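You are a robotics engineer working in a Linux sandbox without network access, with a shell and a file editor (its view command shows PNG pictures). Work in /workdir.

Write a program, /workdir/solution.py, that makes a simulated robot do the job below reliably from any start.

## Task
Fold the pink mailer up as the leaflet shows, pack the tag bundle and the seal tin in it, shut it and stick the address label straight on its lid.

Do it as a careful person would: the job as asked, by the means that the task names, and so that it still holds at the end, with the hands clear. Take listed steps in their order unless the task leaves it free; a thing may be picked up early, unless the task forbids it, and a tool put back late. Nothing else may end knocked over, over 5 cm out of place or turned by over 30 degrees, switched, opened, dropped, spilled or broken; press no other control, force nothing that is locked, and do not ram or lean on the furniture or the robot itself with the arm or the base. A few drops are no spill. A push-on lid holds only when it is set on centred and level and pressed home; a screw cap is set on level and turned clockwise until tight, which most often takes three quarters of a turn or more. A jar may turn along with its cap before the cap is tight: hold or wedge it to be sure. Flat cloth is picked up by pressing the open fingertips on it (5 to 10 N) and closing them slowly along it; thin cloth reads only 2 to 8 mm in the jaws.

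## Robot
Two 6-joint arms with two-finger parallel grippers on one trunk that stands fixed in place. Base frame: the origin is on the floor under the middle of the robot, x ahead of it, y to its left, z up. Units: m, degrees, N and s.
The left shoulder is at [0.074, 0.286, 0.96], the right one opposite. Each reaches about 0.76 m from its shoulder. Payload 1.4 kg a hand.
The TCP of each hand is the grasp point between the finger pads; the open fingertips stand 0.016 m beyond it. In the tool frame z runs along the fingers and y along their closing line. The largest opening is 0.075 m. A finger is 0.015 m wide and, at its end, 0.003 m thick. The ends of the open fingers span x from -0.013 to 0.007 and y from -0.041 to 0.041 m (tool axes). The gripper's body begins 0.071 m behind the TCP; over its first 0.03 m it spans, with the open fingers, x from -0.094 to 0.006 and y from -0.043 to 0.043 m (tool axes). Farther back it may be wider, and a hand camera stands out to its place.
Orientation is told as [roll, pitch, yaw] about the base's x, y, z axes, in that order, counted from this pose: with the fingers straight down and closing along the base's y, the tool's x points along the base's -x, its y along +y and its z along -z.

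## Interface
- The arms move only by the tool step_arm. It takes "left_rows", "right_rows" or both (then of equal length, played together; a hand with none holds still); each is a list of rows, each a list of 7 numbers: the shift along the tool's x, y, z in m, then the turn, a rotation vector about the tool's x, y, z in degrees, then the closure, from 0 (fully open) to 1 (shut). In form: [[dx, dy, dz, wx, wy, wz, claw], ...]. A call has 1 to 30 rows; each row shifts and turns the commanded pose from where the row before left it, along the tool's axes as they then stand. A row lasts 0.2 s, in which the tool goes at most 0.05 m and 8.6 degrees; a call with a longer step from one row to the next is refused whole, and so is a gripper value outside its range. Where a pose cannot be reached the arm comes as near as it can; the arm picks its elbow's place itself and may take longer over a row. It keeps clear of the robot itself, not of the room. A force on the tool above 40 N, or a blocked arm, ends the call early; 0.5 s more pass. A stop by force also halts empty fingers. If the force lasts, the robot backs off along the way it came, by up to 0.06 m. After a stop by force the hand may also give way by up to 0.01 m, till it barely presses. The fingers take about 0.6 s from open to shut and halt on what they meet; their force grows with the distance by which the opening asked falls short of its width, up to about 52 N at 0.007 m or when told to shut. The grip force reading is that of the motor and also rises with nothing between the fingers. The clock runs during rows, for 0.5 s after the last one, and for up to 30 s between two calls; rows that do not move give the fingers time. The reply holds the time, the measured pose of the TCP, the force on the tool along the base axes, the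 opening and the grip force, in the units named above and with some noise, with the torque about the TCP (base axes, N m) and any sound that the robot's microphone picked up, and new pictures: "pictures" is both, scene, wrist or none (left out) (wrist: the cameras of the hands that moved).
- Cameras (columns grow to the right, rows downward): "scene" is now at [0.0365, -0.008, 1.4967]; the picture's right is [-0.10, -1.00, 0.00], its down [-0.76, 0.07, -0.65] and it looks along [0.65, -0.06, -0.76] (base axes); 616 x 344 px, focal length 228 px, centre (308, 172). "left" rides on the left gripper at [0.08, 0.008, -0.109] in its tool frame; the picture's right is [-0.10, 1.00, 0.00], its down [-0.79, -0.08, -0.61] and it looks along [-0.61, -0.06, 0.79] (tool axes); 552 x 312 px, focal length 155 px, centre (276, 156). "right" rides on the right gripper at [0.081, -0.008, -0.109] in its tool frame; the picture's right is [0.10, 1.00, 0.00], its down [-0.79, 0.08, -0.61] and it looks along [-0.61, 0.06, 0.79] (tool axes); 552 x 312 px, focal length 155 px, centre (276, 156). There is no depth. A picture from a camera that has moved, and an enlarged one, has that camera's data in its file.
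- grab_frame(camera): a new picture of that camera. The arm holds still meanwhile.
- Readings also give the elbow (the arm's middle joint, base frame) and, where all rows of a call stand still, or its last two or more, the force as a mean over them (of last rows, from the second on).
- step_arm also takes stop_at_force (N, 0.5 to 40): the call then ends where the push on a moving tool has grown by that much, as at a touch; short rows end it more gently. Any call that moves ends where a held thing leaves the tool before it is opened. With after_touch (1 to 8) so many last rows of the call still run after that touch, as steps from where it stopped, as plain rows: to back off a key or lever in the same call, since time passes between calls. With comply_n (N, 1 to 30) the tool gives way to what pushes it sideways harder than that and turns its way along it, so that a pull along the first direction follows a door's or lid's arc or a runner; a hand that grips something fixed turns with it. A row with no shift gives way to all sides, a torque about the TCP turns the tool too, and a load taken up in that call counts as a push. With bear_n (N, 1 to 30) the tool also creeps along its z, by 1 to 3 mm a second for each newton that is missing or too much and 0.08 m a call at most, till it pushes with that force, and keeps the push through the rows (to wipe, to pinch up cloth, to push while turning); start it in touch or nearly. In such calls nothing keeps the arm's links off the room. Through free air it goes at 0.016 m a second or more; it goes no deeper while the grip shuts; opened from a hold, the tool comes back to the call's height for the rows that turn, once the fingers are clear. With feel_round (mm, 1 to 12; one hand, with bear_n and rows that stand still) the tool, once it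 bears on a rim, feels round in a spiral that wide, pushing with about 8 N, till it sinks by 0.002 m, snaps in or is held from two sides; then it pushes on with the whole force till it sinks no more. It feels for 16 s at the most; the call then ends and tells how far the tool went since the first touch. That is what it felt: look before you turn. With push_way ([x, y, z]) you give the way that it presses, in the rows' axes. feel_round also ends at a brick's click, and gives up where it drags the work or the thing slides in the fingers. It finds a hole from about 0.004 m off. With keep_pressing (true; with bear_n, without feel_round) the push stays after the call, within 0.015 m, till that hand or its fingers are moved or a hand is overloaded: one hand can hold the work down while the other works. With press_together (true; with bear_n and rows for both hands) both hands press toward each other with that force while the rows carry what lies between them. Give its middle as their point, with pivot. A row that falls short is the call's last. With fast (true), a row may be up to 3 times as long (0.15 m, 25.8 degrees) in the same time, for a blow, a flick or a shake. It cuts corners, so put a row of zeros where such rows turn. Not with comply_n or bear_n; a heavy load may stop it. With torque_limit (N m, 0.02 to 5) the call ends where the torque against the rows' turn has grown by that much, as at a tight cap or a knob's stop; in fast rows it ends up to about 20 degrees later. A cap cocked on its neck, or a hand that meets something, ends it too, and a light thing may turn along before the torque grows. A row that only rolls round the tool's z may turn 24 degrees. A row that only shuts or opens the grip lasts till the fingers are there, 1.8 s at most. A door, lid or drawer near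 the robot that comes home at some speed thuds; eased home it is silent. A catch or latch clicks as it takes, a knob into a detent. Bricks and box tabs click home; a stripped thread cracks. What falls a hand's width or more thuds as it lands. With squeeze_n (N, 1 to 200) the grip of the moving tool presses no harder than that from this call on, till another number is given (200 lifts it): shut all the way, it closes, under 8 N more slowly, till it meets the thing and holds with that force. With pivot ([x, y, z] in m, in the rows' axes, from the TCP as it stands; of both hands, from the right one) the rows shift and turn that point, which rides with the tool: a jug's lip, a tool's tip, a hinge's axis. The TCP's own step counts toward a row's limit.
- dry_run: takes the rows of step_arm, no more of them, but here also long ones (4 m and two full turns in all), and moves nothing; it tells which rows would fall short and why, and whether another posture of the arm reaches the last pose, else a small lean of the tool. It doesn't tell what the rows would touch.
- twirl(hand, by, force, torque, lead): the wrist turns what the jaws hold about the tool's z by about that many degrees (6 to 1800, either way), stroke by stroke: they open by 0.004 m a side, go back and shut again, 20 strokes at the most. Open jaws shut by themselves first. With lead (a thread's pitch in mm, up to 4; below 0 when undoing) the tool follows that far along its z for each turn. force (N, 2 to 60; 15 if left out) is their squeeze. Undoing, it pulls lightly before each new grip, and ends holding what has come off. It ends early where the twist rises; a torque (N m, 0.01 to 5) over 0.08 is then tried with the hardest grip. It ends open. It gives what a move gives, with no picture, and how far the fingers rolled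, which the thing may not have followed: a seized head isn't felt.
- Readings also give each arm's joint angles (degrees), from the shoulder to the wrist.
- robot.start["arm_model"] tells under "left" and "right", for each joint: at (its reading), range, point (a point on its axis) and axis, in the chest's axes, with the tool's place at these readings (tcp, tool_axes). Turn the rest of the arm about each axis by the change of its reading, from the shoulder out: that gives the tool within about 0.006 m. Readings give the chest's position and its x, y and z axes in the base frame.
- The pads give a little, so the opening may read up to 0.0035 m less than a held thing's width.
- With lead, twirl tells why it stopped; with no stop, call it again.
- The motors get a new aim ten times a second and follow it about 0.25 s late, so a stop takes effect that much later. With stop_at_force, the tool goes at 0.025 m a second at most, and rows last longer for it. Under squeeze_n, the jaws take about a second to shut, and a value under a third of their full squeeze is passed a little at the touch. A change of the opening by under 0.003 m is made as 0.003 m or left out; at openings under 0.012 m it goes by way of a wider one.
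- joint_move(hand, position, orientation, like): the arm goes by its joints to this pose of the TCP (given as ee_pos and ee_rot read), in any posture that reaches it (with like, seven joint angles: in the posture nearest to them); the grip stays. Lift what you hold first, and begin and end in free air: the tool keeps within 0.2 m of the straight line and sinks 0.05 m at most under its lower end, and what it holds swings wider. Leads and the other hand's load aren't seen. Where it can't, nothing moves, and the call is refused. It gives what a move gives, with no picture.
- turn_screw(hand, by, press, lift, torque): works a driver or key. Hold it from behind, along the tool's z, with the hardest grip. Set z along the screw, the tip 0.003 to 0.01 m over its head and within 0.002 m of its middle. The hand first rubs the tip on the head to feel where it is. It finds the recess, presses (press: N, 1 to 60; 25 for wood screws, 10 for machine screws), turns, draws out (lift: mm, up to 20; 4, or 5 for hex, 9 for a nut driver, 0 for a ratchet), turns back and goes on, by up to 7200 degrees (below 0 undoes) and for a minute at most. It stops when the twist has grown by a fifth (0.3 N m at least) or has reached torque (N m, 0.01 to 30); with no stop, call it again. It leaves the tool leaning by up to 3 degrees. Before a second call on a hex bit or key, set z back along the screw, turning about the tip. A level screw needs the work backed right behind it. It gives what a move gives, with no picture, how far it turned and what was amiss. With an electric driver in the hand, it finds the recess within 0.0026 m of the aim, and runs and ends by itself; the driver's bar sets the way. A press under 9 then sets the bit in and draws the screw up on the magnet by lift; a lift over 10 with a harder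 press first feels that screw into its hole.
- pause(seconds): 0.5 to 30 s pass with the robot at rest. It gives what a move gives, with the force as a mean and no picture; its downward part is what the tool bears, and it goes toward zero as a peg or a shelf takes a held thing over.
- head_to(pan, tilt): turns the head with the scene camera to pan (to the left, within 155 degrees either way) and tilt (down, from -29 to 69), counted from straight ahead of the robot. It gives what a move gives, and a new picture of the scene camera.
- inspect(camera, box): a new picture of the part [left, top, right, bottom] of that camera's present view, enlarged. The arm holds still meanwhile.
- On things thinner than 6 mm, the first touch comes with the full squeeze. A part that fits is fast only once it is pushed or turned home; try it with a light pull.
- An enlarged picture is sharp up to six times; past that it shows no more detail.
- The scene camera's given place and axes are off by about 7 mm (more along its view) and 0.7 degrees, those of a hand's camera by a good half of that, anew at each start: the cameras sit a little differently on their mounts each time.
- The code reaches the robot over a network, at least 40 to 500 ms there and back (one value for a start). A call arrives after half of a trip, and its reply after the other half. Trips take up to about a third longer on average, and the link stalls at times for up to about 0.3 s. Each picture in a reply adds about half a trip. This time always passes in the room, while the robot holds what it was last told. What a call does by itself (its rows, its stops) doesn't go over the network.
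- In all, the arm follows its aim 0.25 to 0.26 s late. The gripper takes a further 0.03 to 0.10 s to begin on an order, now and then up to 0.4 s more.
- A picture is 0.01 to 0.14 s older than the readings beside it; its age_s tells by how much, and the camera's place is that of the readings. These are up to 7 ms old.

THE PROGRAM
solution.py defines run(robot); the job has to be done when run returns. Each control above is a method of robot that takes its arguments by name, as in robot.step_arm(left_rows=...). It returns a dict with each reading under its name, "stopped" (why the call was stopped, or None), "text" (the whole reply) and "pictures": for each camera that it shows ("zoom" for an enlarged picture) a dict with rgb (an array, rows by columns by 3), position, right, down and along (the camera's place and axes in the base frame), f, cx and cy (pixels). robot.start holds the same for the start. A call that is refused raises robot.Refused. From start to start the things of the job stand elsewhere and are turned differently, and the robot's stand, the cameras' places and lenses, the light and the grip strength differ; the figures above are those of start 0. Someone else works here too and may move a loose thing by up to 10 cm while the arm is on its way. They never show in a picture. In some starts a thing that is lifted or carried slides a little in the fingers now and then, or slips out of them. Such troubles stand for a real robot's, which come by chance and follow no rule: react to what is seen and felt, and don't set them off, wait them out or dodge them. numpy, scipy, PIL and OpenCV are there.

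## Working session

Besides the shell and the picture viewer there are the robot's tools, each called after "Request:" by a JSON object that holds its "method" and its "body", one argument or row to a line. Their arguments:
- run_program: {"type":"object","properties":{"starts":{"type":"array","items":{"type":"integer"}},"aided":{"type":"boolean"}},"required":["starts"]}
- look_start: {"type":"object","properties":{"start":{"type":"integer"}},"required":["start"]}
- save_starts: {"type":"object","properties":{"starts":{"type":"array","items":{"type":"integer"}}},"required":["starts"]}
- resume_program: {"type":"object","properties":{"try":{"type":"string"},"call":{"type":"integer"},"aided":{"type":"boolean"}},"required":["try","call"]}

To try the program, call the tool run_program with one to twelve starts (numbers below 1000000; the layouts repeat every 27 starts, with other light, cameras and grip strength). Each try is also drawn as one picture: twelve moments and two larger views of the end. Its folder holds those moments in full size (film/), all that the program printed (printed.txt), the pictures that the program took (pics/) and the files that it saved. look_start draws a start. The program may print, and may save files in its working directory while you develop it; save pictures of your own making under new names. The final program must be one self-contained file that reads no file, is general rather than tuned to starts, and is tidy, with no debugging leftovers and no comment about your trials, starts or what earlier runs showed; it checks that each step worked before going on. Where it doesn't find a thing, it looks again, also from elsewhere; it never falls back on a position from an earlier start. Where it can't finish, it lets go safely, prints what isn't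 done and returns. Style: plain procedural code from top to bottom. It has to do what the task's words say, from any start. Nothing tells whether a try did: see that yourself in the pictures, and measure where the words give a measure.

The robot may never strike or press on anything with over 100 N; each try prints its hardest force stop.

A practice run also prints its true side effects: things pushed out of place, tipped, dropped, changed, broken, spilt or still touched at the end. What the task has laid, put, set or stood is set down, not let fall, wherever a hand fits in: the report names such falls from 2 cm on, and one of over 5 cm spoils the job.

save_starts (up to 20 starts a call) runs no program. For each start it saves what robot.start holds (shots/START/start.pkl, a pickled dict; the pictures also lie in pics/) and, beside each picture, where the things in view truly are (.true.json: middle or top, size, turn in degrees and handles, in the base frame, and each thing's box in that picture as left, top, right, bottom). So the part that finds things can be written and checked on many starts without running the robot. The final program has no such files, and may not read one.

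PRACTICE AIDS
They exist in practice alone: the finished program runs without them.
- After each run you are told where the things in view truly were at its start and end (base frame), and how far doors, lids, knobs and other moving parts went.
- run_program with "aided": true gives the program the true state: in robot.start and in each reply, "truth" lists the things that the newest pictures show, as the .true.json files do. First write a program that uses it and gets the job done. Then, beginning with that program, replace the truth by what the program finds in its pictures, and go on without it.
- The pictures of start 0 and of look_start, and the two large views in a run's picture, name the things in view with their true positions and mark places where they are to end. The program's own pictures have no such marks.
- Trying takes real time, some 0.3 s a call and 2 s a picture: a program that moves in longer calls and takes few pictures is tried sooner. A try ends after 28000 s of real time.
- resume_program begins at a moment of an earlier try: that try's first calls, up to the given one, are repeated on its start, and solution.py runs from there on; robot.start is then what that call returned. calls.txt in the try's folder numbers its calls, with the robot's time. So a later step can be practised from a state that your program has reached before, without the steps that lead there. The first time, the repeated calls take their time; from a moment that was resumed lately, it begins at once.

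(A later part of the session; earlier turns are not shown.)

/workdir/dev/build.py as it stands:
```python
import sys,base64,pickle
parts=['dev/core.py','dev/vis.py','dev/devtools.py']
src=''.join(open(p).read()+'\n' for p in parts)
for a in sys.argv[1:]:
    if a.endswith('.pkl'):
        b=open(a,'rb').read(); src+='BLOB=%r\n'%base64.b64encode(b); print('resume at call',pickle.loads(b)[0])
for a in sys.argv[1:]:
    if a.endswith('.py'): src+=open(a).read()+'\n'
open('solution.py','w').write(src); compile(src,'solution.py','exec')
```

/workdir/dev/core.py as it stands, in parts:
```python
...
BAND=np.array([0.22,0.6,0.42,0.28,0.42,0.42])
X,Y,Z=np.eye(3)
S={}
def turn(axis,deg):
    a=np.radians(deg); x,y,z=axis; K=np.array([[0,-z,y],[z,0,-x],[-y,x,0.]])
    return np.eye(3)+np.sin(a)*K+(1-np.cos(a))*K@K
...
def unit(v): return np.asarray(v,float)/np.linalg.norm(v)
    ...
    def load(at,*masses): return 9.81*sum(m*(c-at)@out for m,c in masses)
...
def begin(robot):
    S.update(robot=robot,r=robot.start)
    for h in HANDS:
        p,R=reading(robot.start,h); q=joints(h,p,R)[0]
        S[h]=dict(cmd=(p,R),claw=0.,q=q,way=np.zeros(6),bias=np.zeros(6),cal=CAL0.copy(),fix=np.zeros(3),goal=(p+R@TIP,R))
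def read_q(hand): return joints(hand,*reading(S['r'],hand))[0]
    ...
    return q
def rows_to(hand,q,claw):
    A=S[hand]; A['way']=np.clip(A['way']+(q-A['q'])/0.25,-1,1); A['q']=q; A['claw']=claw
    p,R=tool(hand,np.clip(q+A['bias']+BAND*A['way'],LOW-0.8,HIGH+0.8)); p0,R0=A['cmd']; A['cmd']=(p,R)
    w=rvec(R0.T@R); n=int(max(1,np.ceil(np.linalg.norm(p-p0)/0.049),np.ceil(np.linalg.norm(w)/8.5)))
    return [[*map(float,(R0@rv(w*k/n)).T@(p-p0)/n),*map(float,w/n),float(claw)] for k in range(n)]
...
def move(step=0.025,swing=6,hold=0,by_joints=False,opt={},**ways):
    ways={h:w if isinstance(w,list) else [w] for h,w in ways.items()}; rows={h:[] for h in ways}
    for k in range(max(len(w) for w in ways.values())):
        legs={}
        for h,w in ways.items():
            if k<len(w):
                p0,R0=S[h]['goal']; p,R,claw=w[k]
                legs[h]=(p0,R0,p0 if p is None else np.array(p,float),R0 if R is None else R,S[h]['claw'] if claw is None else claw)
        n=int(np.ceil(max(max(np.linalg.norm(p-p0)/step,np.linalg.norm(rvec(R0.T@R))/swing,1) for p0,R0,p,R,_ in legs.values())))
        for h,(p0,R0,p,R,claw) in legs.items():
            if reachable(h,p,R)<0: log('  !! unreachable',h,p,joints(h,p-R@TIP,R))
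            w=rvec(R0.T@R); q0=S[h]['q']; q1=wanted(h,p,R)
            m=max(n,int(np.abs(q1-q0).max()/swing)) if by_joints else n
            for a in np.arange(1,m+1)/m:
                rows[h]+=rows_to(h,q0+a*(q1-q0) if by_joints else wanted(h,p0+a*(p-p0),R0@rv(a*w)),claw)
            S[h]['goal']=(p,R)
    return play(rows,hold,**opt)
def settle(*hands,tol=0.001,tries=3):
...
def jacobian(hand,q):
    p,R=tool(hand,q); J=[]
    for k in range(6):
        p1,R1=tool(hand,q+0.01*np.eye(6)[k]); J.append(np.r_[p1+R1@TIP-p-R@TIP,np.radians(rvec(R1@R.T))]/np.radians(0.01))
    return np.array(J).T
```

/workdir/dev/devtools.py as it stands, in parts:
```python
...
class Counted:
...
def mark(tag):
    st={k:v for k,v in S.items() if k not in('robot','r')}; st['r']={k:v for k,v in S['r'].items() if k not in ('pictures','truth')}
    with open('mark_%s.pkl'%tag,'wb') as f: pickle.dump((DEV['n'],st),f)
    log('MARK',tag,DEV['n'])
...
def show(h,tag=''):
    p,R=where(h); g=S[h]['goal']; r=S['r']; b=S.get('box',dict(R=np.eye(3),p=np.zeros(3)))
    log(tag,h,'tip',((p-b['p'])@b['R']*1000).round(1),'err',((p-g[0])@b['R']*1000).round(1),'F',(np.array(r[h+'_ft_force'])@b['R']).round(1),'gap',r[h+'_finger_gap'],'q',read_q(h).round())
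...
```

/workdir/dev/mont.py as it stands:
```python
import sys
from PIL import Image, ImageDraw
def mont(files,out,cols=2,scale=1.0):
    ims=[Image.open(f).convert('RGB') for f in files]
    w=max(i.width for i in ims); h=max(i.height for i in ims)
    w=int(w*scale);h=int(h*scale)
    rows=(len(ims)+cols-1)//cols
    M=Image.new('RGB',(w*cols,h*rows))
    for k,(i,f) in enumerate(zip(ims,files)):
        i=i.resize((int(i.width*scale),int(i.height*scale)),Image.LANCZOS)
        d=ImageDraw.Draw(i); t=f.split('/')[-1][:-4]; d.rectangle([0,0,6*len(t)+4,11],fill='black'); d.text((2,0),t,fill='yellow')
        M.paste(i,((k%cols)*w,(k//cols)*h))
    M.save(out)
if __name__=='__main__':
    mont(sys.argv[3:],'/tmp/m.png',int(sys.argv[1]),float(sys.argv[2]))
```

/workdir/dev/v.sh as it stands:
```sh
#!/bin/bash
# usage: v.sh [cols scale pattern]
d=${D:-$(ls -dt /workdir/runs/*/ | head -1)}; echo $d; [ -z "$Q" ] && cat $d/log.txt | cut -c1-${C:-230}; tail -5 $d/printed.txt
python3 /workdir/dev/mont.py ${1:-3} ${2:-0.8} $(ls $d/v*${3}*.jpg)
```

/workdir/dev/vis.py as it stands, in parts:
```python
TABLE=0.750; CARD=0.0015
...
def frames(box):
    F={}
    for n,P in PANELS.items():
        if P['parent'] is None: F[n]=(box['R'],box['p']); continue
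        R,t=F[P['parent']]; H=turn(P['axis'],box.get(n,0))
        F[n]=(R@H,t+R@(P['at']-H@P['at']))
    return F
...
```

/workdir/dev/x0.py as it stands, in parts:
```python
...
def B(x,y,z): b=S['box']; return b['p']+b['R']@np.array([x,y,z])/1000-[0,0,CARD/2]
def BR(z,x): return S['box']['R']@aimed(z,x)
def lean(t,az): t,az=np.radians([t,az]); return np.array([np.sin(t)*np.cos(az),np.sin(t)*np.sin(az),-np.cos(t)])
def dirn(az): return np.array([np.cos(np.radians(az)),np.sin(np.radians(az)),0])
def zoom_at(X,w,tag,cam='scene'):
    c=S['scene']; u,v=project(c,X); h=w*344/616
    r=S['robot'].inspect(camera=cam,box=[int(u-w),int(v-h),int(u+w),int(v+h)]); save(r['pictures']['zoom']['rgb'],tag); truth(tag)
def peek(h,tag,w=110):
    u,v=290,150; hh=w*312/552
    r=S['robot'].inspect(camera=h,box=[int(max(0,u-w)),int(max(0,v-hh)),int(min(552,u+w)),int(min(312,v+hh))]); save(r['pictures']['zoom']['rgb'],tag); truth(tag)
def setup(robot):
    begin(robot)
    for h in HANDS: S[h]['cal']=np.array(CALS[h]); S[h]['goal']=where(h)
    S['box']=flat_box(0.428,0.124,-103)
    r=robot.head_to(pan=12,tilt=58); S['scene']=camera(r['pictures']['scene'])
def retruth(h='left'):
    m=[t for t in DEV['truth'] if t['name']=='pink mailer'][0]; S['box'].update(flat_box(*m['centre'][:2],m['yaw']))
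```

View /tmp/m.png

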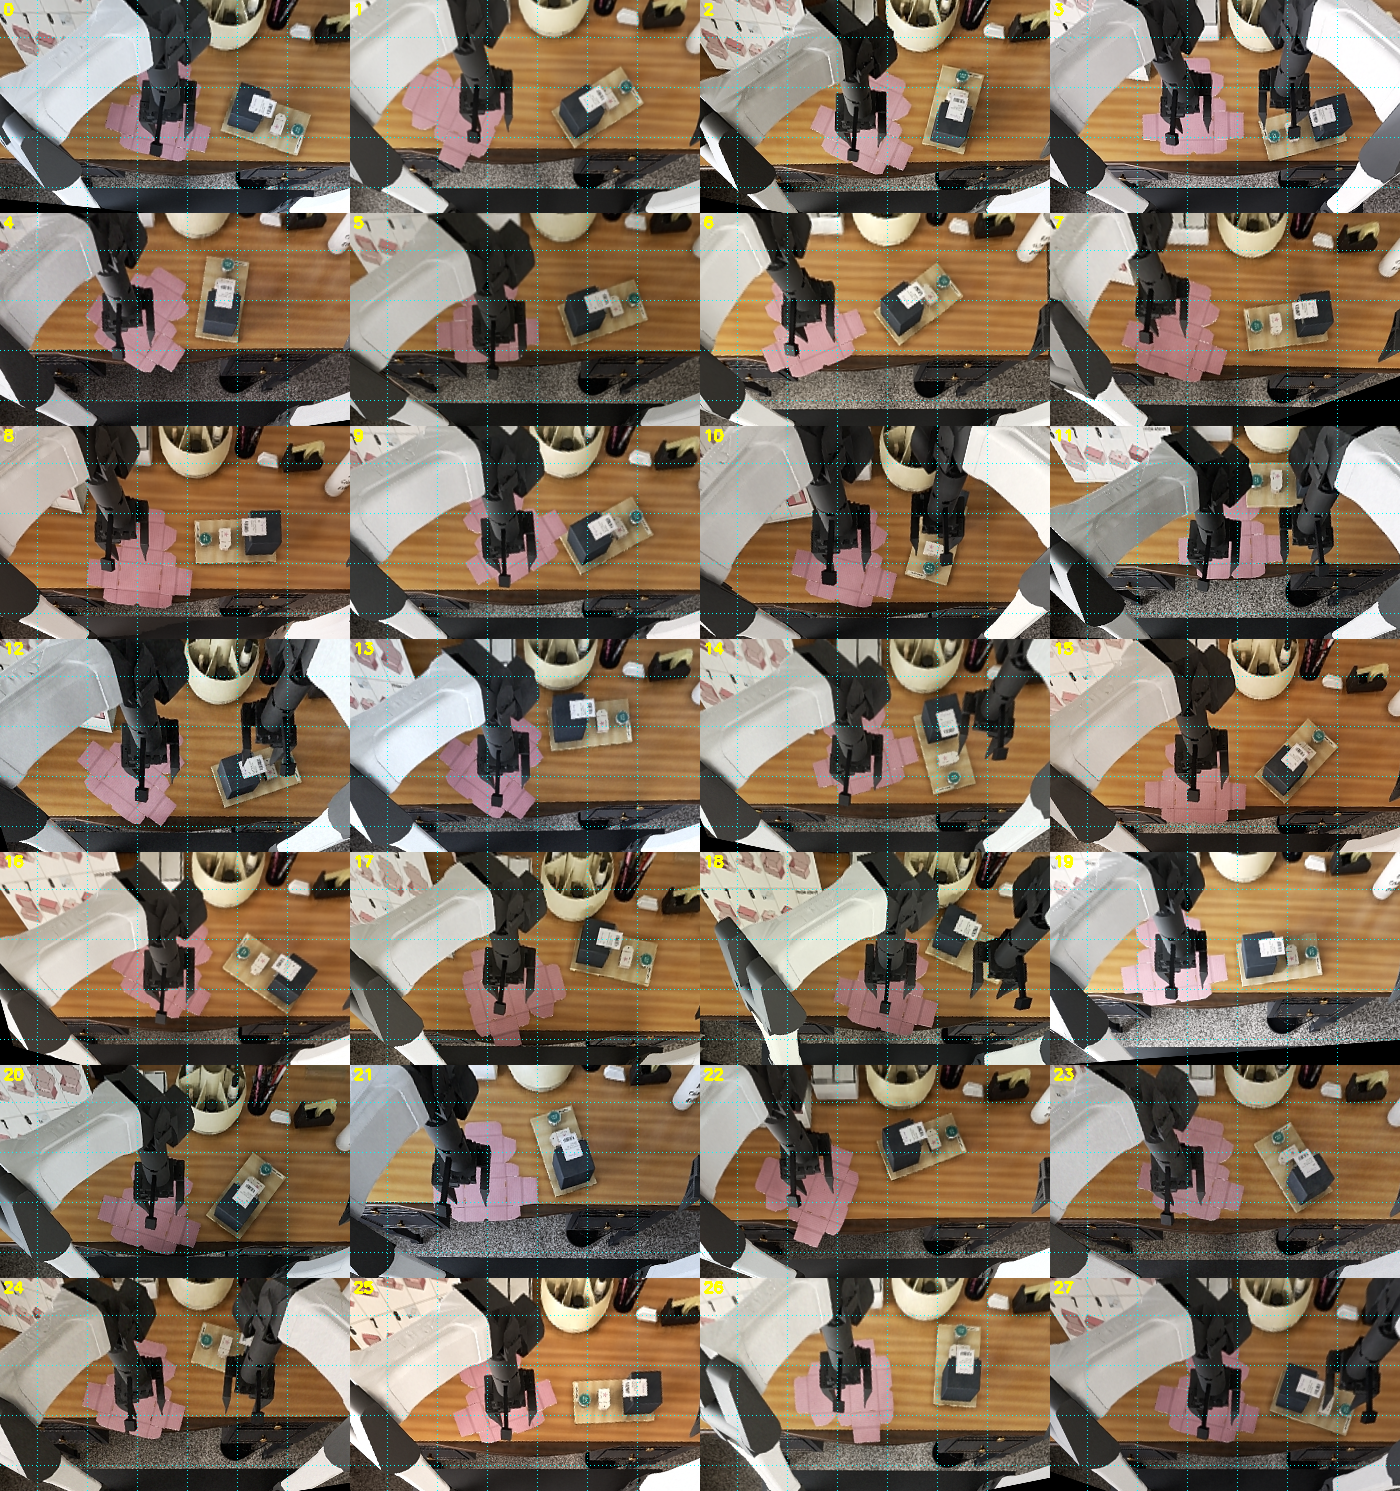

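```bash
cd /workdir; head -12 runs/011_start0/log.txt; cat dev/e3.py | head -30; python3 - <<'E'
import pickle
n,st=pickle.load(open('runs/008_start0/mark_a.pkl','rb')); print(st['right']['goal'], st['r'].keys()); print(st['r']['text'])
E
```

```text
[15] [0, 0, -10] [2.4 0.3 5.3] dq [-0.19 -1.55 -0.57  1.26 -0.23 -0.11] tau [ 0.02 -2.48 -1.73 -0.27  0.07  0.05] [ 1.5  0.3 -1.6]
[16] [0, 0, -20] [-3.9  0.   9.1] dq [-0.17 -2.56 -0.99  2.77 -0.21 -0.1 ] tau [ 0.16 -2.89 -0.35  1.28  0.09 -0.05] [ 1.4  0.5 -2.2]
[17] [0, 0, -30] [-1.9 -0.5 12.6] dq [-0.18 -3.63 -1.31  4.14 -0.21 -0.1 ] tau [-0.12 -4.62 -1.63  1.   -0.01 -0.05] [ 1.7  0.5 -2.8]
[18] [10, 0, -30] [-7.7 -1.2 10.9] dq [-0.04 -3.11 -0.95  6.04 -0.22  0.06] tau [-0.25 -3.02  0.51  2.23 -0.06 -0.1 ] [ 1.8  0.6 -2.2]
[19] [-10, 0, -30] [ 4.6 -0.5 10.2] dq [-0.09 -2.13 -2.53  3.52 -0.28 -0.23] tau [-0.29 -4.77 -3.39 -0.58 -0.06 -0.06] [ 1.3  0.5 -2. ]
[20] [0, 10, -30] [-7.2 -4.  11. ] dq [-1.01 -3.31 -1.1   4.38 -0.92 -1.15] tau [-1.37 -3.08  0.42  2.11 -0.42 -0.27] [ 1.5  1.5 -2.5]
[21] [0, -10, -30] [ 3.2  1.4 11.2] dq [ 0.86 -2.67 -2.04  4.57  1.51  0.62] tau [ 0.45 -5.04 -3.15 -0.25  0.29  0.14] [ 1.6  0.3 -2.1]
[22] [0, 0, -30] [-1.  -2.4 11.3] dq [-0.64 -2.93 -1.58  4.38  0.81 -0.38] tau [-0.93 -4.43 -1.83  0.61 -0.21 -0.14] [ 1.7  0.2 -2.6]
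[23] [0, 0, -15] [ 3.1 -0.9  4. ] dq [-0.49 -0.49 -0.75  2.18  0.47 -0.33] tau [-0.39 -2.18 -1.8  -0.56 -0.03 -0.1 ] [ 2.   0.3 -1.2]
[24] [0, 0, -8] [ 2.7 -0.5  1. ] dq [-0.49  0.24 -0.48  1.19  0.47 -0.33] tau [-0.24 -0.87 -1.07 -0.55 -0.03 -0.06] [ 1.9  0.3 -0.8]
[26]    T x 431 127 751 -103 t0 | 
[31]    T down 431 127 751 -103 t0 | topL 1 innerL 1
def run(robot):
    robot=Counted(robot); setup(robot)
    RR=BR(lean(30,152),dirn(-28)); RL=BR(-Z,-Y)
    move(left=(B(-215,0,150),RL,1),right=(B(30,0,150),RR,1),by_joints=True); show('left');show('right')
    move(left=(B(-215,0,20),RL,1),right=(B(30,0,20),RR,1)); show('left');show('right')
    settle('left','right'); show('left');show('right')
    for z in (10,6,3,0,-3,-6,-9):
        move(left=(B(-215,0,max(z,-3)),RL,1),right=(B(30,0,z),RR,1),hold=2); show('left',z);show('right',z)
    peek('left','down'); mark('a')
    for x in (-211,-208,-205,-202,-199):
        move(left=(B(x,0,-1),RL,1),hold=2); show('left',x)
    peek('left','touch',50)
    for a in (2,5,10,20,30,45):
        c,s=np.cos(np.radians(a)),np.sin(np.radians(a))
        move(left=(B(-85.8-115*c,0,115*s-1),RL,1),step=0.004,hold=2); show('left',a); peek('left','lift%d'%a)
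(array([0.42125147, 0.0947689 , 0.741     ]), array([[-5.68163785e-01, -7.54709580e-01,  3.28029514e-01],
       [-6.53597669e-01,  6.56059029e-01,  3.77354790e-01],
       [-5.00000000e-01,  6.40987562e-17, -8.66025404e-01]])) dict_keys(['stopped', 'text', 't', 'left_ee_pos', 'left_ee_rot', 'left_ft_force', 'left_mean force', 'left_torque', 'left_finger_gap', 'left_grasp_force', 'left_joint angles', 'left_elbow', 'right_ee_pos', 'right_ee_rot', 'right_ft_force', 'right_mean force', 'right_torque', 'right_finger_gap', 'right_grasp_force', 'right_joint angles', 'right_elbow', "left joints allow a turn about the tool's z of", "right joints allow a turn about the tool's z of", 'chest position', 'chest axes', 'head pan, tilt'])
t: 21.3
left_ee_pos: [0.4768, 0.3346, 0.7658]
left_ee_rot: [0.2, -0.4, -10.4]
left_ft_force: [0.4, 0.1, 1.8]
left_mean force: [0.2, -0.32, 2.81]
left_torque: [-0.04, -0.01, -0.02]
left_finger_gap: 0.0
left_grasp_force: 39.4
left_joint angles: [-3.3, 53.5, 0.0, 76.3, 49.8, 90.1, -13.7]
left_elbow: [0.292, 0.3128, 1.1171]
right_ee_pos: [0.4211, 0.0867, 0.7662]
right_ee_rot: [1.3, -29.7, 50.4]
right_ft_force: [-2.9, -4.9, 6.7]
right_mean force: [-3.3, -4.77, 6.94]
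right_torque: [-0.03, 0.1, 0.03]
right_finger_gap: 0.0
right_grasp_force: 33.9
right_joint angles: [46.2, 52.5, 0.0, 80.8, 17.2, 86.6, -3.6]
right_elbow: [0.219, -0.1339, 1.121]
left joints allow a turn about the tool's z of: [100.0, -130.0]
right joints allow a turn about the tool's z of: [120.0, -110.0]
chest position: [0.0, 0.0001, 0.96]
chest axes: [[1.0, 0.0, 0.0001], [0.0, 1.0, 0.0001], [-0.0001, -0.0001, 1.0]]
head pan, tilt: [11.9, 57.9]
```

```bash
cd /workdir; for d in 004 005 006; do ls runs/${d}_start0 runs/${d}_start0/pics | tr '\n' ' '; echo; done
```

```text
runs/004_start0: film film.png pics printed.txt solution.py  runs/004_start0/pics: 000_left.json 000_left.png 000_right.json 000_right.png 000_scene.json 000_scene.png 
runs/005_start0: calls.txt film film.png pics printed.txt solution.py  runs/005_start0/pics: 000_left.json 000_left.png 000_right.json 000_right.png 000_scene.json 000_scene.png 002_scene.json 002_scene.png 003_zoom.json 003_zoom.png 004_zoom.json 004_zoom.png 005_zoom.json 005_zoom.png 006_zoom.json 006_zoom.png 007_zoom.json 007_zoom.png 008_zoom.json 008_zoom.png 009_zoom.json 009_zoom.png 010_zoom.json 010_zoom.png 
runs/006_start0: calls.txt film film.png pics printed.txt solution.py  runs/006_start0/pics: 000_left.json 000_left.png 000_right.json 000_right.png 000_scene.json 000_scene.png 001_scene.json 001_scene.png 031_zoom.json 031_zoom.png 032_zoom.json 032_zoom.png 033_left.json 033_left.png 034_zoom.json 034_zoom.png 036_zoom.json 036_zoom.png 037_zoom.json 037_zoom.png 038_left.json 038_left.png 039_zoom.json 039_zoom.png 042_zoom.json 042_zoom.png 043_zoom.json 043_zoom.png 044_left.json 044_left.png 045_zoom.json 045_zoom.png 047_zoom.json 047_zoom.png 048_zoom.json 048_zoom.png 049_left.json 049_left.png 050_zoom.json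 050_zoom.png 
```

```bash
cd /workdir; python3 dev/mont.py 3 0.85 runs/006_start0/pics/0{31,34,36,39,42,45,47,50}_zoom.png runs/005_start0/pics/004_zoom.png; cat runs/006_start0/pics/031_zoom.json runs/006_start0/pics/036_zoom.json
```

```text
{"position": [0.0309, -0.0001, 1.489], "right": [-0.0006, -1.0, 0.0], "down": [-0.8184, 0.0005, -0.5746], "along": [0.5746, -0.0004, -0.8184], "f": 585.6, "cx": 356.8, "cy": 225.9, "age_s": 0.053}{"position": [0.0309, -0.0001, 1.489], "right": [-0.0006, -1.0, 0.0], "down": [-0.8184, 0.0005, -0.5746], "along": [0.5746, -0.0004, -0.8184], "f": 585.6, "cx": 356.8, "cy": 225.9, "age_s": 0.051}
```

View /tmp/m.png

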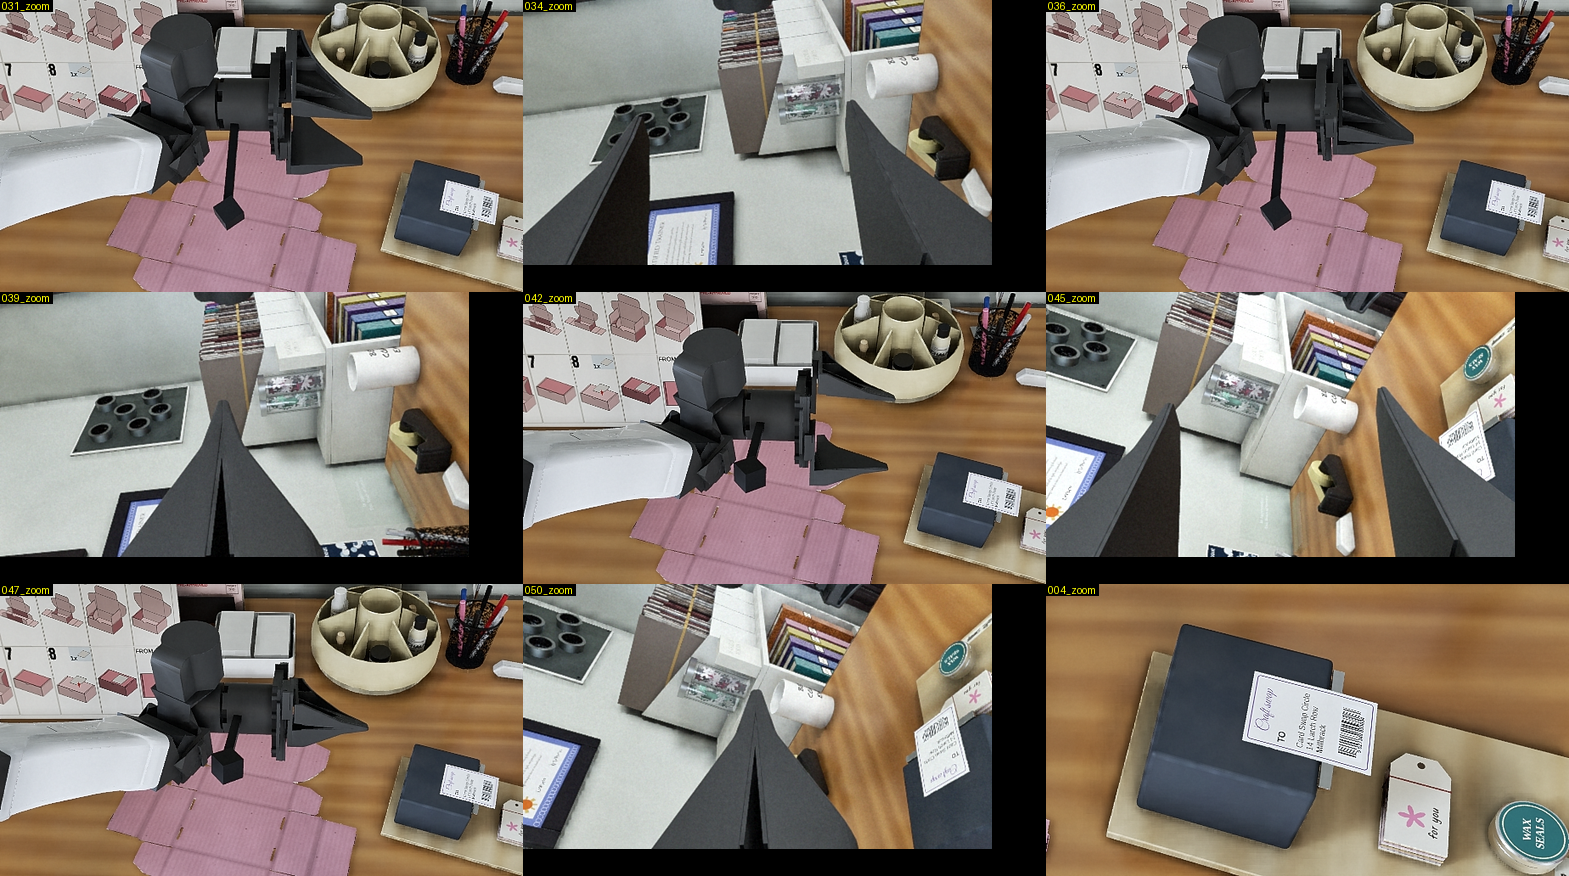

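```bash
cd /workdir; python3 - <<'E'
s=open('dev/core.py').read()
s=s.replace("X,Y,Z=np.eye(3)","STIFF=np.radians([80,80,80,10,10,10.])\nX,Y,Z=np.eye(3)")
s=s.replace("fix=np.zeros(3),goal","fix=np.zeros(3),load=np.zeros(3),goal")
s=s.replace("""def rows_to(hand,q,claw):
    A=S[hand]; A['way']""","""def rows_to(hand,q,claw):
    A=S[hand]
    if A['load'].any(): q=q+A['load']@jacobian(hand,q)[:3]/STIFF
    A['way']""")
s=s.replace("p,R,claw=w[k]\n","p,R,claw,*load=w[k]; loads[h]=(S[h]['load'],np.array(load[0] if load else np.zeros(3),float))\n").replace("        legs={}\n","        legs={}; loads={}\n")
s=s.replace("            for a in np.arange(1,m+1)/m:\n","            for a in np.arange(1,m+1)/m:\n                S[h]['load']=(1-a)*loads[h][0]+a*loads[h][1]\n")
open('dev/core.py','w').write(s)
E
cat >> dev/x0.py <<'E'
def PP(name,pt,**ang):
    R,t=frames(dict(S['box'],**ang))[name]; return R@(np.array(pt,float)/1000)+t
def tipoff(R,n,claw):
    V=np.array([[x,y,0] for x in (-0.005,0.006) for y in ((-0.003,0.003) if claw==1 else (0,))])@R.T
    return V[np.argmax(V@n)]@n*n
def press(h,p,R,F=6,claw=1):
    move(**{h:[(p+[0,0,0.012],R,claw)]}); settle(h,tries=1); move(**{h:[(p,R,claw),(p,R,claw,[0,0,-F/2]),(p,R,claw,[0,0,-F])]},step=0.006)
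def up(h,z=0.1,claw=None):
    p=S[h]['goal'][0]; move(**{h:[(p,None,claw),(p*[1,1,0]+[0,0,TABLE+z],None,claw)]})
def over(h,p,R,claw,z=0.12):
    move(**{h:[(p*[1,1,0]+[0,0,TABLE+z],R,claw)]},by_joints=True)
E
cat > dev/e6.py <<'E'
def run(robot):
    robot=Counted(robot); setup(robot); h='left'
    R=BR(-Z,-Y); over(h,B(0,0,0),R,0); press(h,B(0,0,0),R,8,0); show(h,'pressed'); peek(h,'a',200)
    p0=S[h]['goal'][0]; p1=np.array([0.40,0.17,0.75]); R1=turn(Z,58)@R
    move(left=[(p1,R1,0,[0,0,-8])],step=0.008,swing=3,hold=2); show(h,'dragged'); peek(h,'b',200); up(h); retruth(); mark('a')
    RR=BR(lean(32,150),dirn(-30)); over('right',B(50,20,0),RR,1); press('right',B(50,20,0),RR); show('right','hold'); zoom_at(B(0,0,50),110,'hold')
    R=BR(unit(lean(25,0)/np.cos(np.radians(25))+[0,0.4,0]),X); c=R[:,1]*0.0375*-np.sign(R[:,1]@S['box']['R'][:,1])
    P=lambda y,z,F=0:(B(-45,y,z)-c,R,0,[0,0,-F])
    over(h,P(-124,0)[0],R,0); move(left=P(-124,10)); settle(h,tries=2); move(left=[P(-124,0),P(-124,0,2.5)],step=0.005,hold=1); show(h,'down'); peek(h,'down',100)
    move(left=[P(-102,0,2.5)],step=0.004,hold=1); show(h,'in'); peek(h,'in',100)
    arc=lambda a,r:(-56-r*np.cos(np.radians(a)),r*np.sin(np.radians(a)))
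    move(left=[P(-102,0),P(*arc(12,47)),P(*arc(30,49))],step=0.003); peek(h,'30',100); mark('b')
    move(left=[P(*arc(a,45)) for a in range(40,101,10)],step=0.008); peek(h,'100',200); zoom_at(B(0,0,50),110,'100')
    for top in (100,120,135,150):
        W=[P(*arc(a,45)) for a in range(top-70,top+1,5)]
        if top>100: move(left=W,step=0.012,hold=2); peek(h,'at%d'%top,200); show(h)
        move(left=W[::-1],step=0.012,hold=2); peek(h,'free%d'%top,200)
    mark('c')
E
python3 dev/build.py dev/x0.py dev/e6.py
```

```text
(no output)
```

Request:
{"method": "run_program", "body": {
  "starts": [0],
  "aided": true
}}

```text
start 0: the program ran to its end; ended at 74 s after 41 calls; force stops 0; side effects: swap box is still touched; picture: runs/012_start0/film.png
truly, at the start (base frame, m): pink mailer middle [0.428, 0.124, 0.751], turned -103.0 degrees; tag bundle middle [0.436, -0.348, 0.768], turned -18.0 degrees; pink mailer inside top [0.432, 0.123, 0.752], turned -103.0 degrees; seal tin middle [0.412, -0.421, 0.767], turned -18.0 degrees; address label middle [0.464, -0.262, 0.834], turned -18.0 degrees; pink mailer right front ear middle [0.322, 0.038, 0.751], turned to -0.0 degrees (shut 90.0, open 0.0); pink mailer front wall middle [0.345, 0.143, 0.751], turned to 0.0 degrees (shut 90.0, open 0.0); pink mailer right outer wall middle [0.401, 0.012, 0.751], turned to -0.0 degrees (shut 90.0, open 0.0); pink mailer right wall top middle [0.394, -0.019, 0.751], turned to 0.0 degrees (shut 90.0, open 0.0); pink mailer right inner wall middle [0.387, -0.049, 0.751], turned to 0.0 degrees (shut 90.0, open 0.0); pink mailer right back ear middle [0.484, -0.001, 0.751], turned to 0.0 degrees (shut 90.0, open 0.0); pink mailer left front ear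 middle [0.371, 0.248, 0.751], turned to -0.0 degrees (shut 90.0, open 0.0); pink mailer back wall middle [0.511, 0.104, 0.751], turned to -0.0 degrees (shut 90.0, open 0.0); pink mailer left outer wall middle [0.454, 0.236, 0.751], turned to -0.0 degrees (shut 90.0, open 0.0); pink mailer left wall top middle [0.461, 0.266, 0.751], turned to 0.0 degrees (shut 90.0, open 0.0); label feeder middle [0.476, -0.223, 0.796], turned -18.0 degrees
truly, at the end (base frame, m): pink mailer middle [0.406, 0.14, 0.751], turned -100.0 degrees; tag bundle middle [0.436, -0.348, 0.768], turned -18.0 degrees; pink mailer inside top [0.41, 0.14, 0.752], turned -100.0 degrees; seal tin middle [0.412, -0.421, 0.767], turned -18.0 degrees; address label middle [0.464, -0.262, 0.834], turned -18.0 degrees; pink mailer right outer wall middle [0.387, 0.027, 0.751], turned to 0.1 degrees (shut 90.0, open 0.0); pink mailer right back ear middle [0.47, 0.02, 0.751], turned to 0.0 degrees (shut 90.0, open 0.0); pink mailer back wall middle [0.49, 0.126, 0.751], turned to 0.0 degrees (shut 90.0, open 0.0); pink mailer right wall top middle [0.381, -0.004, 0.751], turned to -0.0 degrees (shut 90.0, open 0.0); pink mailer front wall middle [0.323, 0.155, 0.751], turned to 0.0 degrees (shut 90.0, open 0.0); pink mailer left outer wall middle [0.426, 0.254, 0.751], turned to 0.0 degrees (shut 90.0, open 0.0); pink mailer left front ear middle [0.342, 0.261, 0.751], turned to 0.0 degrees (shut 90.0, open 0.0); pink mailer right front ear middle [0.306, 0.048, 0.751], turned to 0.0 degrees (shut 90.0, open 0.0); pink mailer right inner wall middle [0.376, -0.034, 0.751], turned to -0.0 degrees (shut 90.0, open 0.0); pink mailer left wall top middle [0.431, 0.284, 0.751], turned to -0.0 degrees (shut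 90.0, open 0.0); pink mailer left back ear middle [0.507, 0.233, 0.751], turned to 0.0 degrees (shut 90.0, open 0.0)
truly, parts that move: pink mailer right front ear turns from 90 (shut) to 0 (open) degrees: -0 at the start, -0 to -0 on the way, 0 at the end; pink mailer front wall turns from 90 (shut) to 0 (open) degrees: 0 at the start, 0 to 0 on the way, 0 at the end; pink mailer right outer wall turns from 90 (shut) to 0 (open) degrees: -0 at the start, -0 to 0.1 on the way, 0.1 at the end; pink mailer right wall top turns from 90 (shut) to 0 (open) degrees: 0 at the start, 0 to 0 on the way, -0 at the end; pink mailer right inner wall turns from 90 (shut) to 0 (open) degrees: 0 at the start, 0 to 0 on the way, -0 at the end; pink mailer right back ear turns from 90 (shut) to 0 (open) degrees: 0 at the start, 0 to 0 on the way, 0 at the end; pink mailer left front ear turns from 90 (shut) to 0 (open) degrees: -0 at the start, -0 to -0 on the way, 0 at the end; pink mailer back wall turns from 90 (shut) to 0 (open) degrees: -0 at the start, -0 to -0 on the way, 0 at the end
```

```bash
cd /workdir; C=200 dev/v.sh 4 0.65
```

```text
/workdir/runs/012_start0/
[5] pressed left tip [-0.9 -0.2 -0.8] err [-0.9 -0.2 -0. ] F [ 0.  -0.2 10.9] gap 0.0747 q [-24.  51. -10.  48.   0. -14.]
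[6]    T a 428 124 751 -103 t0 | 
[7] dragged left tip [-38.6  -7.7   3.2] err [-0.  29.9  4. ] F [0.6 5.9 6.1] gap 0.0747 q [-15.  39.  13.  33.   1. -63.]
[8]    T b 408 140 751 -100 t0 | 
[9] MARK a 9
[13] hold right tip [50.3 16.8 -0.6] err [ 0.3 -3.2  0.2] F [ 2.3 -2.6 16.1] gap 0.0 q [46. 50. -3. 13.  4. -5.]
[14]    T hold 406 140 751 -100 t0 | 
[19] down left tip [-45.5 -87.4  15.7] err [-0.5  1.8  2.6] F [-2.   0.9  9.7] gap 0.0747 q [  5.  20.  60.  -6. -28. -76.]
[20]    T down 406 140 751 -100 t0 | 
[21] in left tip [-47.2 -84.5  12.8] err [ -2.2 -17.3  -0.4] F [-7.3 -9.  15.8] gap 0.0751 q [  5.  22.  56.   1. -28. -77.]
[22]    T in 406 140 751 -100 t0 | 
[24]    T 30 406 140 751 -100 t0 | 
[24] MARK b 24
[26]    T 100 406 140 751 -100 t0 | 
[27]    T 100 406 140 751 -100 t0 | 
[29]    T free100 406 140 751 -100 t0 | 
[31]    T at120 406 140 751 -100 t0 | 
[31]  left tip [-46.7   2.6  53. ] err [-1.7  1.2  0.9] F [-0.2 -3.6  1.4] gap 0.0751 q [  1.  24.  37.  11. -28. -80.]
[33]    T free120 406 140 751 -100 t0 | 
[35]    T at135 406 140 751 -100 t0 | 
[35]  left tip [-45.8  10.9  45.1] err [-0.8  0.3  0.1] F [ 0.7 -3.2  1.2] gap 0.0751 q [  1.  27.  35.  10. -27. -81.]
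[37]    T free135 406 140 751 -100 t0 | 
[39]    T at150 406 140 751 -100 t0 | 
[39]  left tip [-47.1  18.   35.5] err [-2.1  0.2 -0.2] F [ 0.1 -3.9  1.9] gap 0.0751 q [  1.  30.  33.  10. -27. -81.]
[41]    T free150 406 140 751 -100 t0 | 
[41] MARK c 41
```

View /tmp/m.png

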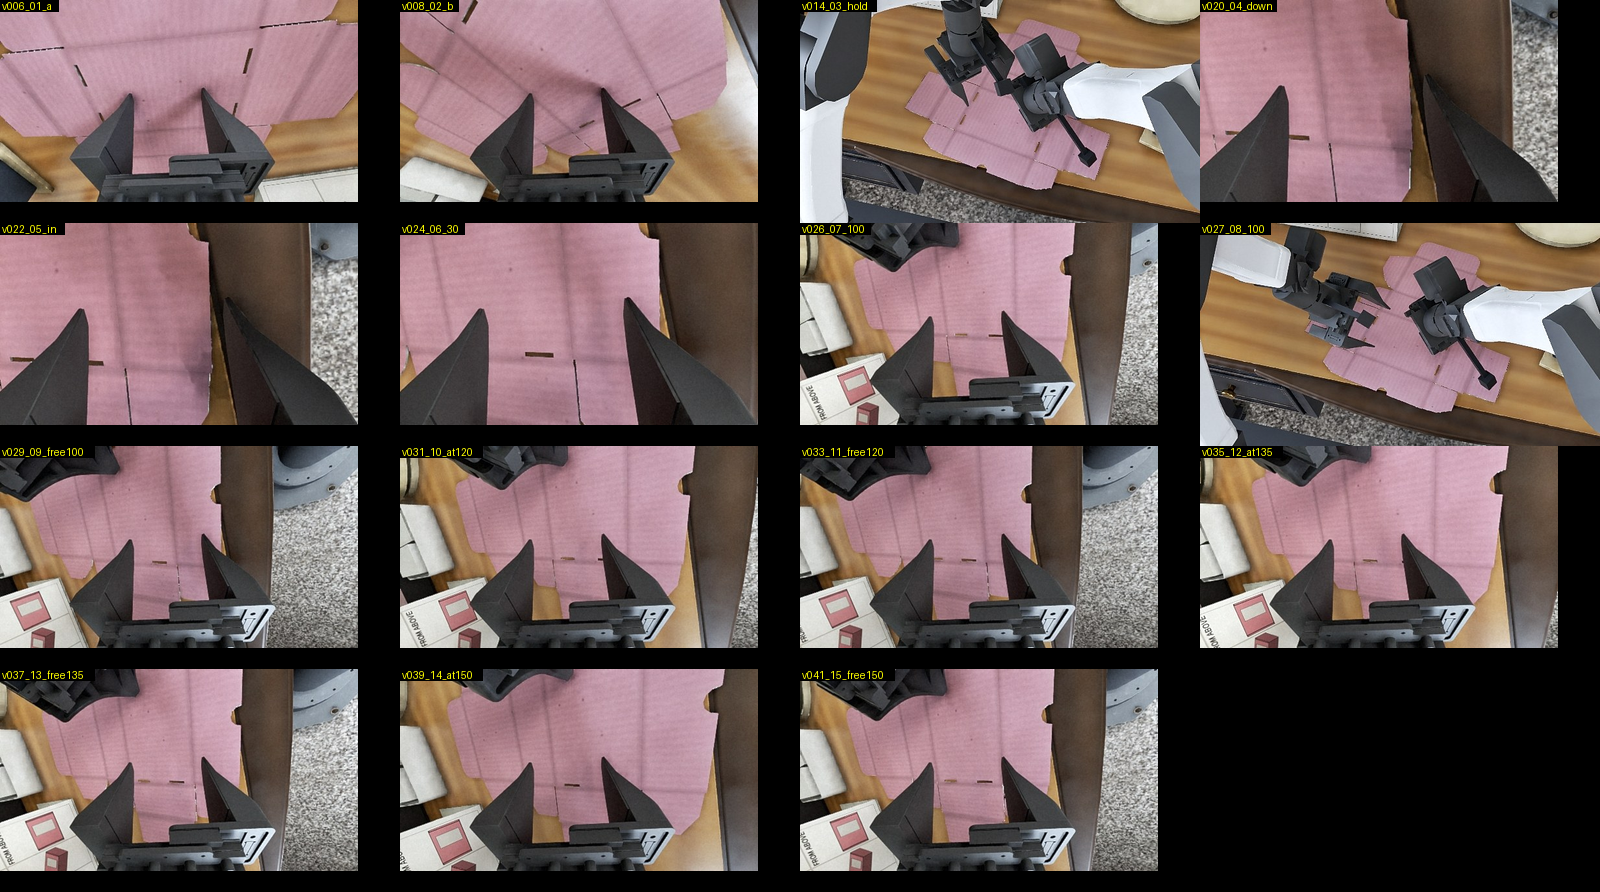

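```bash
cd /workdir; cat >> dev/x0.py <<'E'
def lowest(R): return min((R@[x,0,0])[2] for x in (-0.005,0.006))
def BV(*v): return S['box']['R']@np.array(v,float)
E
cat > dev/e7.py <<'E'
def run(robot):
    robot=Counted(robot); setup(robot); h='left'
    over(h,B(-100,-60,0),BR(-Z,-Y),0)
    RR=BR(lean(32,150),dirn(-30)); over('right',B(50,20,0),RR,1); press('right',B(50,20,2),RR,8); show('right','hold'); zoom_at(B(0,0,50),110,'hold'); retruth()
    R=BR(unit(lean(22,90)/np.cos(np.radians(22))+[0.35,0,0]),X); c=R[:,1]*0.0375*-np.sign(R[:,1]@S['box']['R'][:,1])+Z*lowest(R)
    P=lambda y,z,F=0,N=0:(B(-45,y,z)-c,R,0,BV(0,F,-N))
    arc=lambda a,r,F=0:P(-56-r*np.cos(np.radians(a)),r*np.sin(np.radians(a)),F*np.cos(np.radians(a)),F*np.sin(np.radians(a)))
    over(h,P(-118,0)[0],R,0); move(left=P(-118,10)); settle(h,tries=2); mark('a'); move(left=[P(-118,0),P(-118,0,0,2),P(-118,0,0,4)],step=0.004,hold=1); show(h,'down'); peek(h,'down',60)
    move(left=[P(-113,0,4,4)]+[P(-113,0,4,N) for N in (3,2,1)],step=0.002,hold=1); show(h,'in'); peek(h,'in',60)
    move(left=[arc(a,57,3.5) for a in range(0,13,2)],step=0.003); show(h,'12'); peek(h,'12',60)
    move(left=[arc(20,56,3),arc(30,54,1),arc(40,48)],step=0.003); peek(h,'40',100); mark('b')
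    move(left=[arc(a,45) for a in range(40,101,10)],step=0.008); peek(h,'100',200); zoom_at(B(0,0,50),110,'100')
    for top in (100,120,135,150):
        W=[arc(a,45) for a in range(top-70,top+1,5)]
        if top>100: move(left=W,step=0.012,hold=2); peek(h,'at%d'%top,200); show(h)
        move(left=W[::-1],step=0.012,hold=2); peek(h,'free%d'%top,200)
    mark('c')
E
python3 dev/build.py dev/x0.py dev/e7.py
```

```text
(no output)
```

Request:
{"method": "run_program", "body": {
  "starts": [0],
  "aided": true
}}

```text
start 0: the program ran to its end; ended at 65 s after 34 calls; force stops 0; side effects: swap box is still touched; picture: runs/013_start0/film.png
truly, at the start (base frame, m): pink mailer middle [0.428, 0.124, 0.751], turned -103.0 degrees; tag bundle middle [0.436, -0.348, 0.768], turned -18.0 degrees; pink mailer inside top [0.432, 0.123, 0.752], turned -103.0 degrees; seal tin middle [0.412, -0.421, 0.767], turned -18.0 degrees; address label middle [0.464, -0.262, 0.834], turned -18.0 degrees; pink mailer right front ear middle [0.322, 0.038, 0.751], turned to -0.0 degrees (shut 90.0, open 0.0); pink mailer front wall middle [0.345, 0.143, 0.751], turned to 0.0 degrees (shut 90.0, open 0.0); pink mailer right outer wall middle [0.401, 0.012, 0.751], turned to -0.0 degrees (shut 90.0, open 0.0); pink mailer right wall top middle [0.394, -0.019, 0.751], turned to 0.0 degrees (shut 90.0, open 0.0); pink mailer right inner wall middle [0.387, -0.049, 0.751], turned to 0.0 degrees (shut 90.0, open 0.0); pink mailer right back ear middle [0.484, -0.001, 0.751], turned to 0.0 degrees (shut 90.0, open 0.0); pink mailer left front ear middle [0.371, 0.248, 0.751], turned to -0.0 degrees (shut 90.0, open 0.0); pink mailer back wall middle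 [0.511, 0.104, 0.751], turned to -0.0 degrees (shut 90.0, open 0.0); pink mailer left outer wall middle [0.454, 0.236, 0.751], turned to -0.0 degrees (shut 90.0, open 0.0); pink mailer left wall top middle [0.461, 0.266, 0.751], turned to 0.0 degrees (shut 90.0, open 0.0); label feeder middle [0.476, -0.223, 0.796], turned -18.0 degrees
truly, at the end (base frame, m): pink mailer middle [0.429, 0.123, 0.751], turned -104.0 degrees; tag bundle middle [0.436, -0.348, 0.768], turned -18.0 degrees; pink mailer inside top [0.433, 0.122, 0.752], turned -104.0 degrees; seal tin middle [0.412, -0.421, 0.767], turned -18.0 degrees; address label middle [0.464, -0.262, 0.834], turned -18.0 degrees; pink mailer right outer wall middle [0.402, 0.012, 0.751], turned to 0.0 degrees (shut 90.0, open 0.0); pink mailer right back ear middle [0.484, -0.001, 0.751], turned to 0.0 degrees (shut 90.0, open 0.0); pink mailer right wall top middle [0.394, -0.019, 0.751], turned to -0.0 degrees (shut 90.0, open 0.0); pink mailer back wall middle [0.512, 0.103, 0.751], turned to 0.0 degrees (shut 90.0, open 0.0); pink mailer front wall middle [0.347, 0.143, 0.751], turned to 0.0 degrees (shut 90.0, open 0.0); pink mailer left front ear middle [0.373, 0.248, 0.751], turned to 0.0 degrees (shut 90.0, open 0.0); pink mailer left outer wall middle [0.456, 0.235, 0.751], turned to 0.0 degrees (shut 90.0, open 0.0); pink mailer right front ear middle [0.322, 0.038, 0.751], turned to 0.0 degrees (shut 90.0, open 0.0); pink mailer right inner wall middle [0.387, -0.049, 0.751], turned to -0.0 degrees (shut 90.0, open 0.0); pink mailer left wall top middle [0.464, 0.266, 0.751], turned to -0.0 degrees (shut 90.0, open 0.0); pink mailer left inner wall middle [0.471, 0.295, 0.751], turned to -0.0 degrees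 (shut 90.0, open 0.0)
truly, parts that move: pink mailer right front ear turns from 90 (shut) to 0 (open) degrees: -0 at the start, -0 to -0 on the way, 0 at the end; pink mailer front wall turns from 90 (shut) to 0 (open) degrees: 0 at the start, 0 to 0 on the way, 0 at the end; pink mailer right outer wall turns from 90 (shut) to 0 (open) degrees: -0 at the start, -0 to -0 on the way, 0 at the end; pink mailer right wall top turns from 90 (shut) to 0 (open) degrees: 0 at the start, 0 to 0 on the way, -0 at the end; pink mailer right inner wall turns from 90 (shut) to 0 (open) degrees: 0 at the start, 0 to 0 on the way, -0 at the end; pink mailer right back ear turns from 90 (shut) to 0 (open) degrees: 0 at the start, 0 to 0 on the way, 0 at the end; pink mailer left front ear turns from 90 (shut) to 0 (open) degrees: -0 at the start, -0 to -0 on the way, 0 at the end; pink mailer back wall turns from 90 (shut) to 0 (open) degrees: -0 at the start, -0 to -0 on the way, 0 at the end
```

```bash
cd /workdir; C=200 dev/v.sh 4 0.65
```

```text
/workdir/runs/013_start0/
[6] hold right tip [53.  20.5  0.2] err [ 3.   0.5 -1. ] F [ 2.  -3.7  9.6] gap 0.0 q [43. 50. -4. 14.  4. -5.]
[7]    T hold 428 124 751 -103 t0 | 
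[9] MARK a 9
[10] down left tip [-46.1 -84.8  15.1] err [-1.1 -1.5  0.3] F [ 1.4 -2.1  9.4] gap 0.0747 q [ -0.  21.  55.  -3. -22. -80.]
[11]    T down 428 124 751 -103 t0 | 
[12] in left tip [-52.  -55.3  27.1] err [-7.  23.  12.3] F [-0.9 -1.5 -1. ] gap 0.0751 q [ -1.  21.  52.  -7. -22. -81.]
[13]    T in 429 123 751 -104 t0 | 
[14] 12 left tip [-52.  -54.9  35.6] err [-7.  22.1  9. ] F [ 0.2 -1.  -3.2] gap 0.0751 q [ -1.  19.  52.  -4. -22. -81.]
[15]    T 12 429 123 751 -104 t0 | 
[17]    T 40 429 123 751 -104 t0 | 
[17] MARK b 17
[19]    T 100 429 123 751 -104 t0 | 
[20]    T 100 429 123 751 -104 t0 | 
[22]    T free100 429 123 751 -104 t0 | 
[24]    T at120 429 123 751 -104 t0 | 
[24]  left tip [-45.3   0.4  53.2] err [-0.3 -0.9 -0.5] F [ 0.1 -3.9  0.6] gap 0.0751 q [ -4.  26.  32.  12. -21. -83.]
[26]    T free120 429 123 751 -104 t0 | 
[28]    T at135 429 123 751 -104 t0 | 
[28]  left tip [-45.5   8.8  46. ] err [-0.5 -1.8 -0.6] F [-0.4 -4.4  1.7] gap 0.0751 q [ -4.  28.  30.  12. -21. -84.]
[30]    T free135 429 123 751 -104 t0 | 
[32]    T at150 429 123 751 -104 t0 | 
[32]  left tip [-45.3  16.1  36.1] err [-0.3 -1.6 -1.1] F [ 0.  -4.1  2.1] gap 0.0751 q [ -4.  31.  28.  11. -21. -84.]
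[34]    T free150 429 123 751 -104 t0 | 
[34] MARK c 34
```

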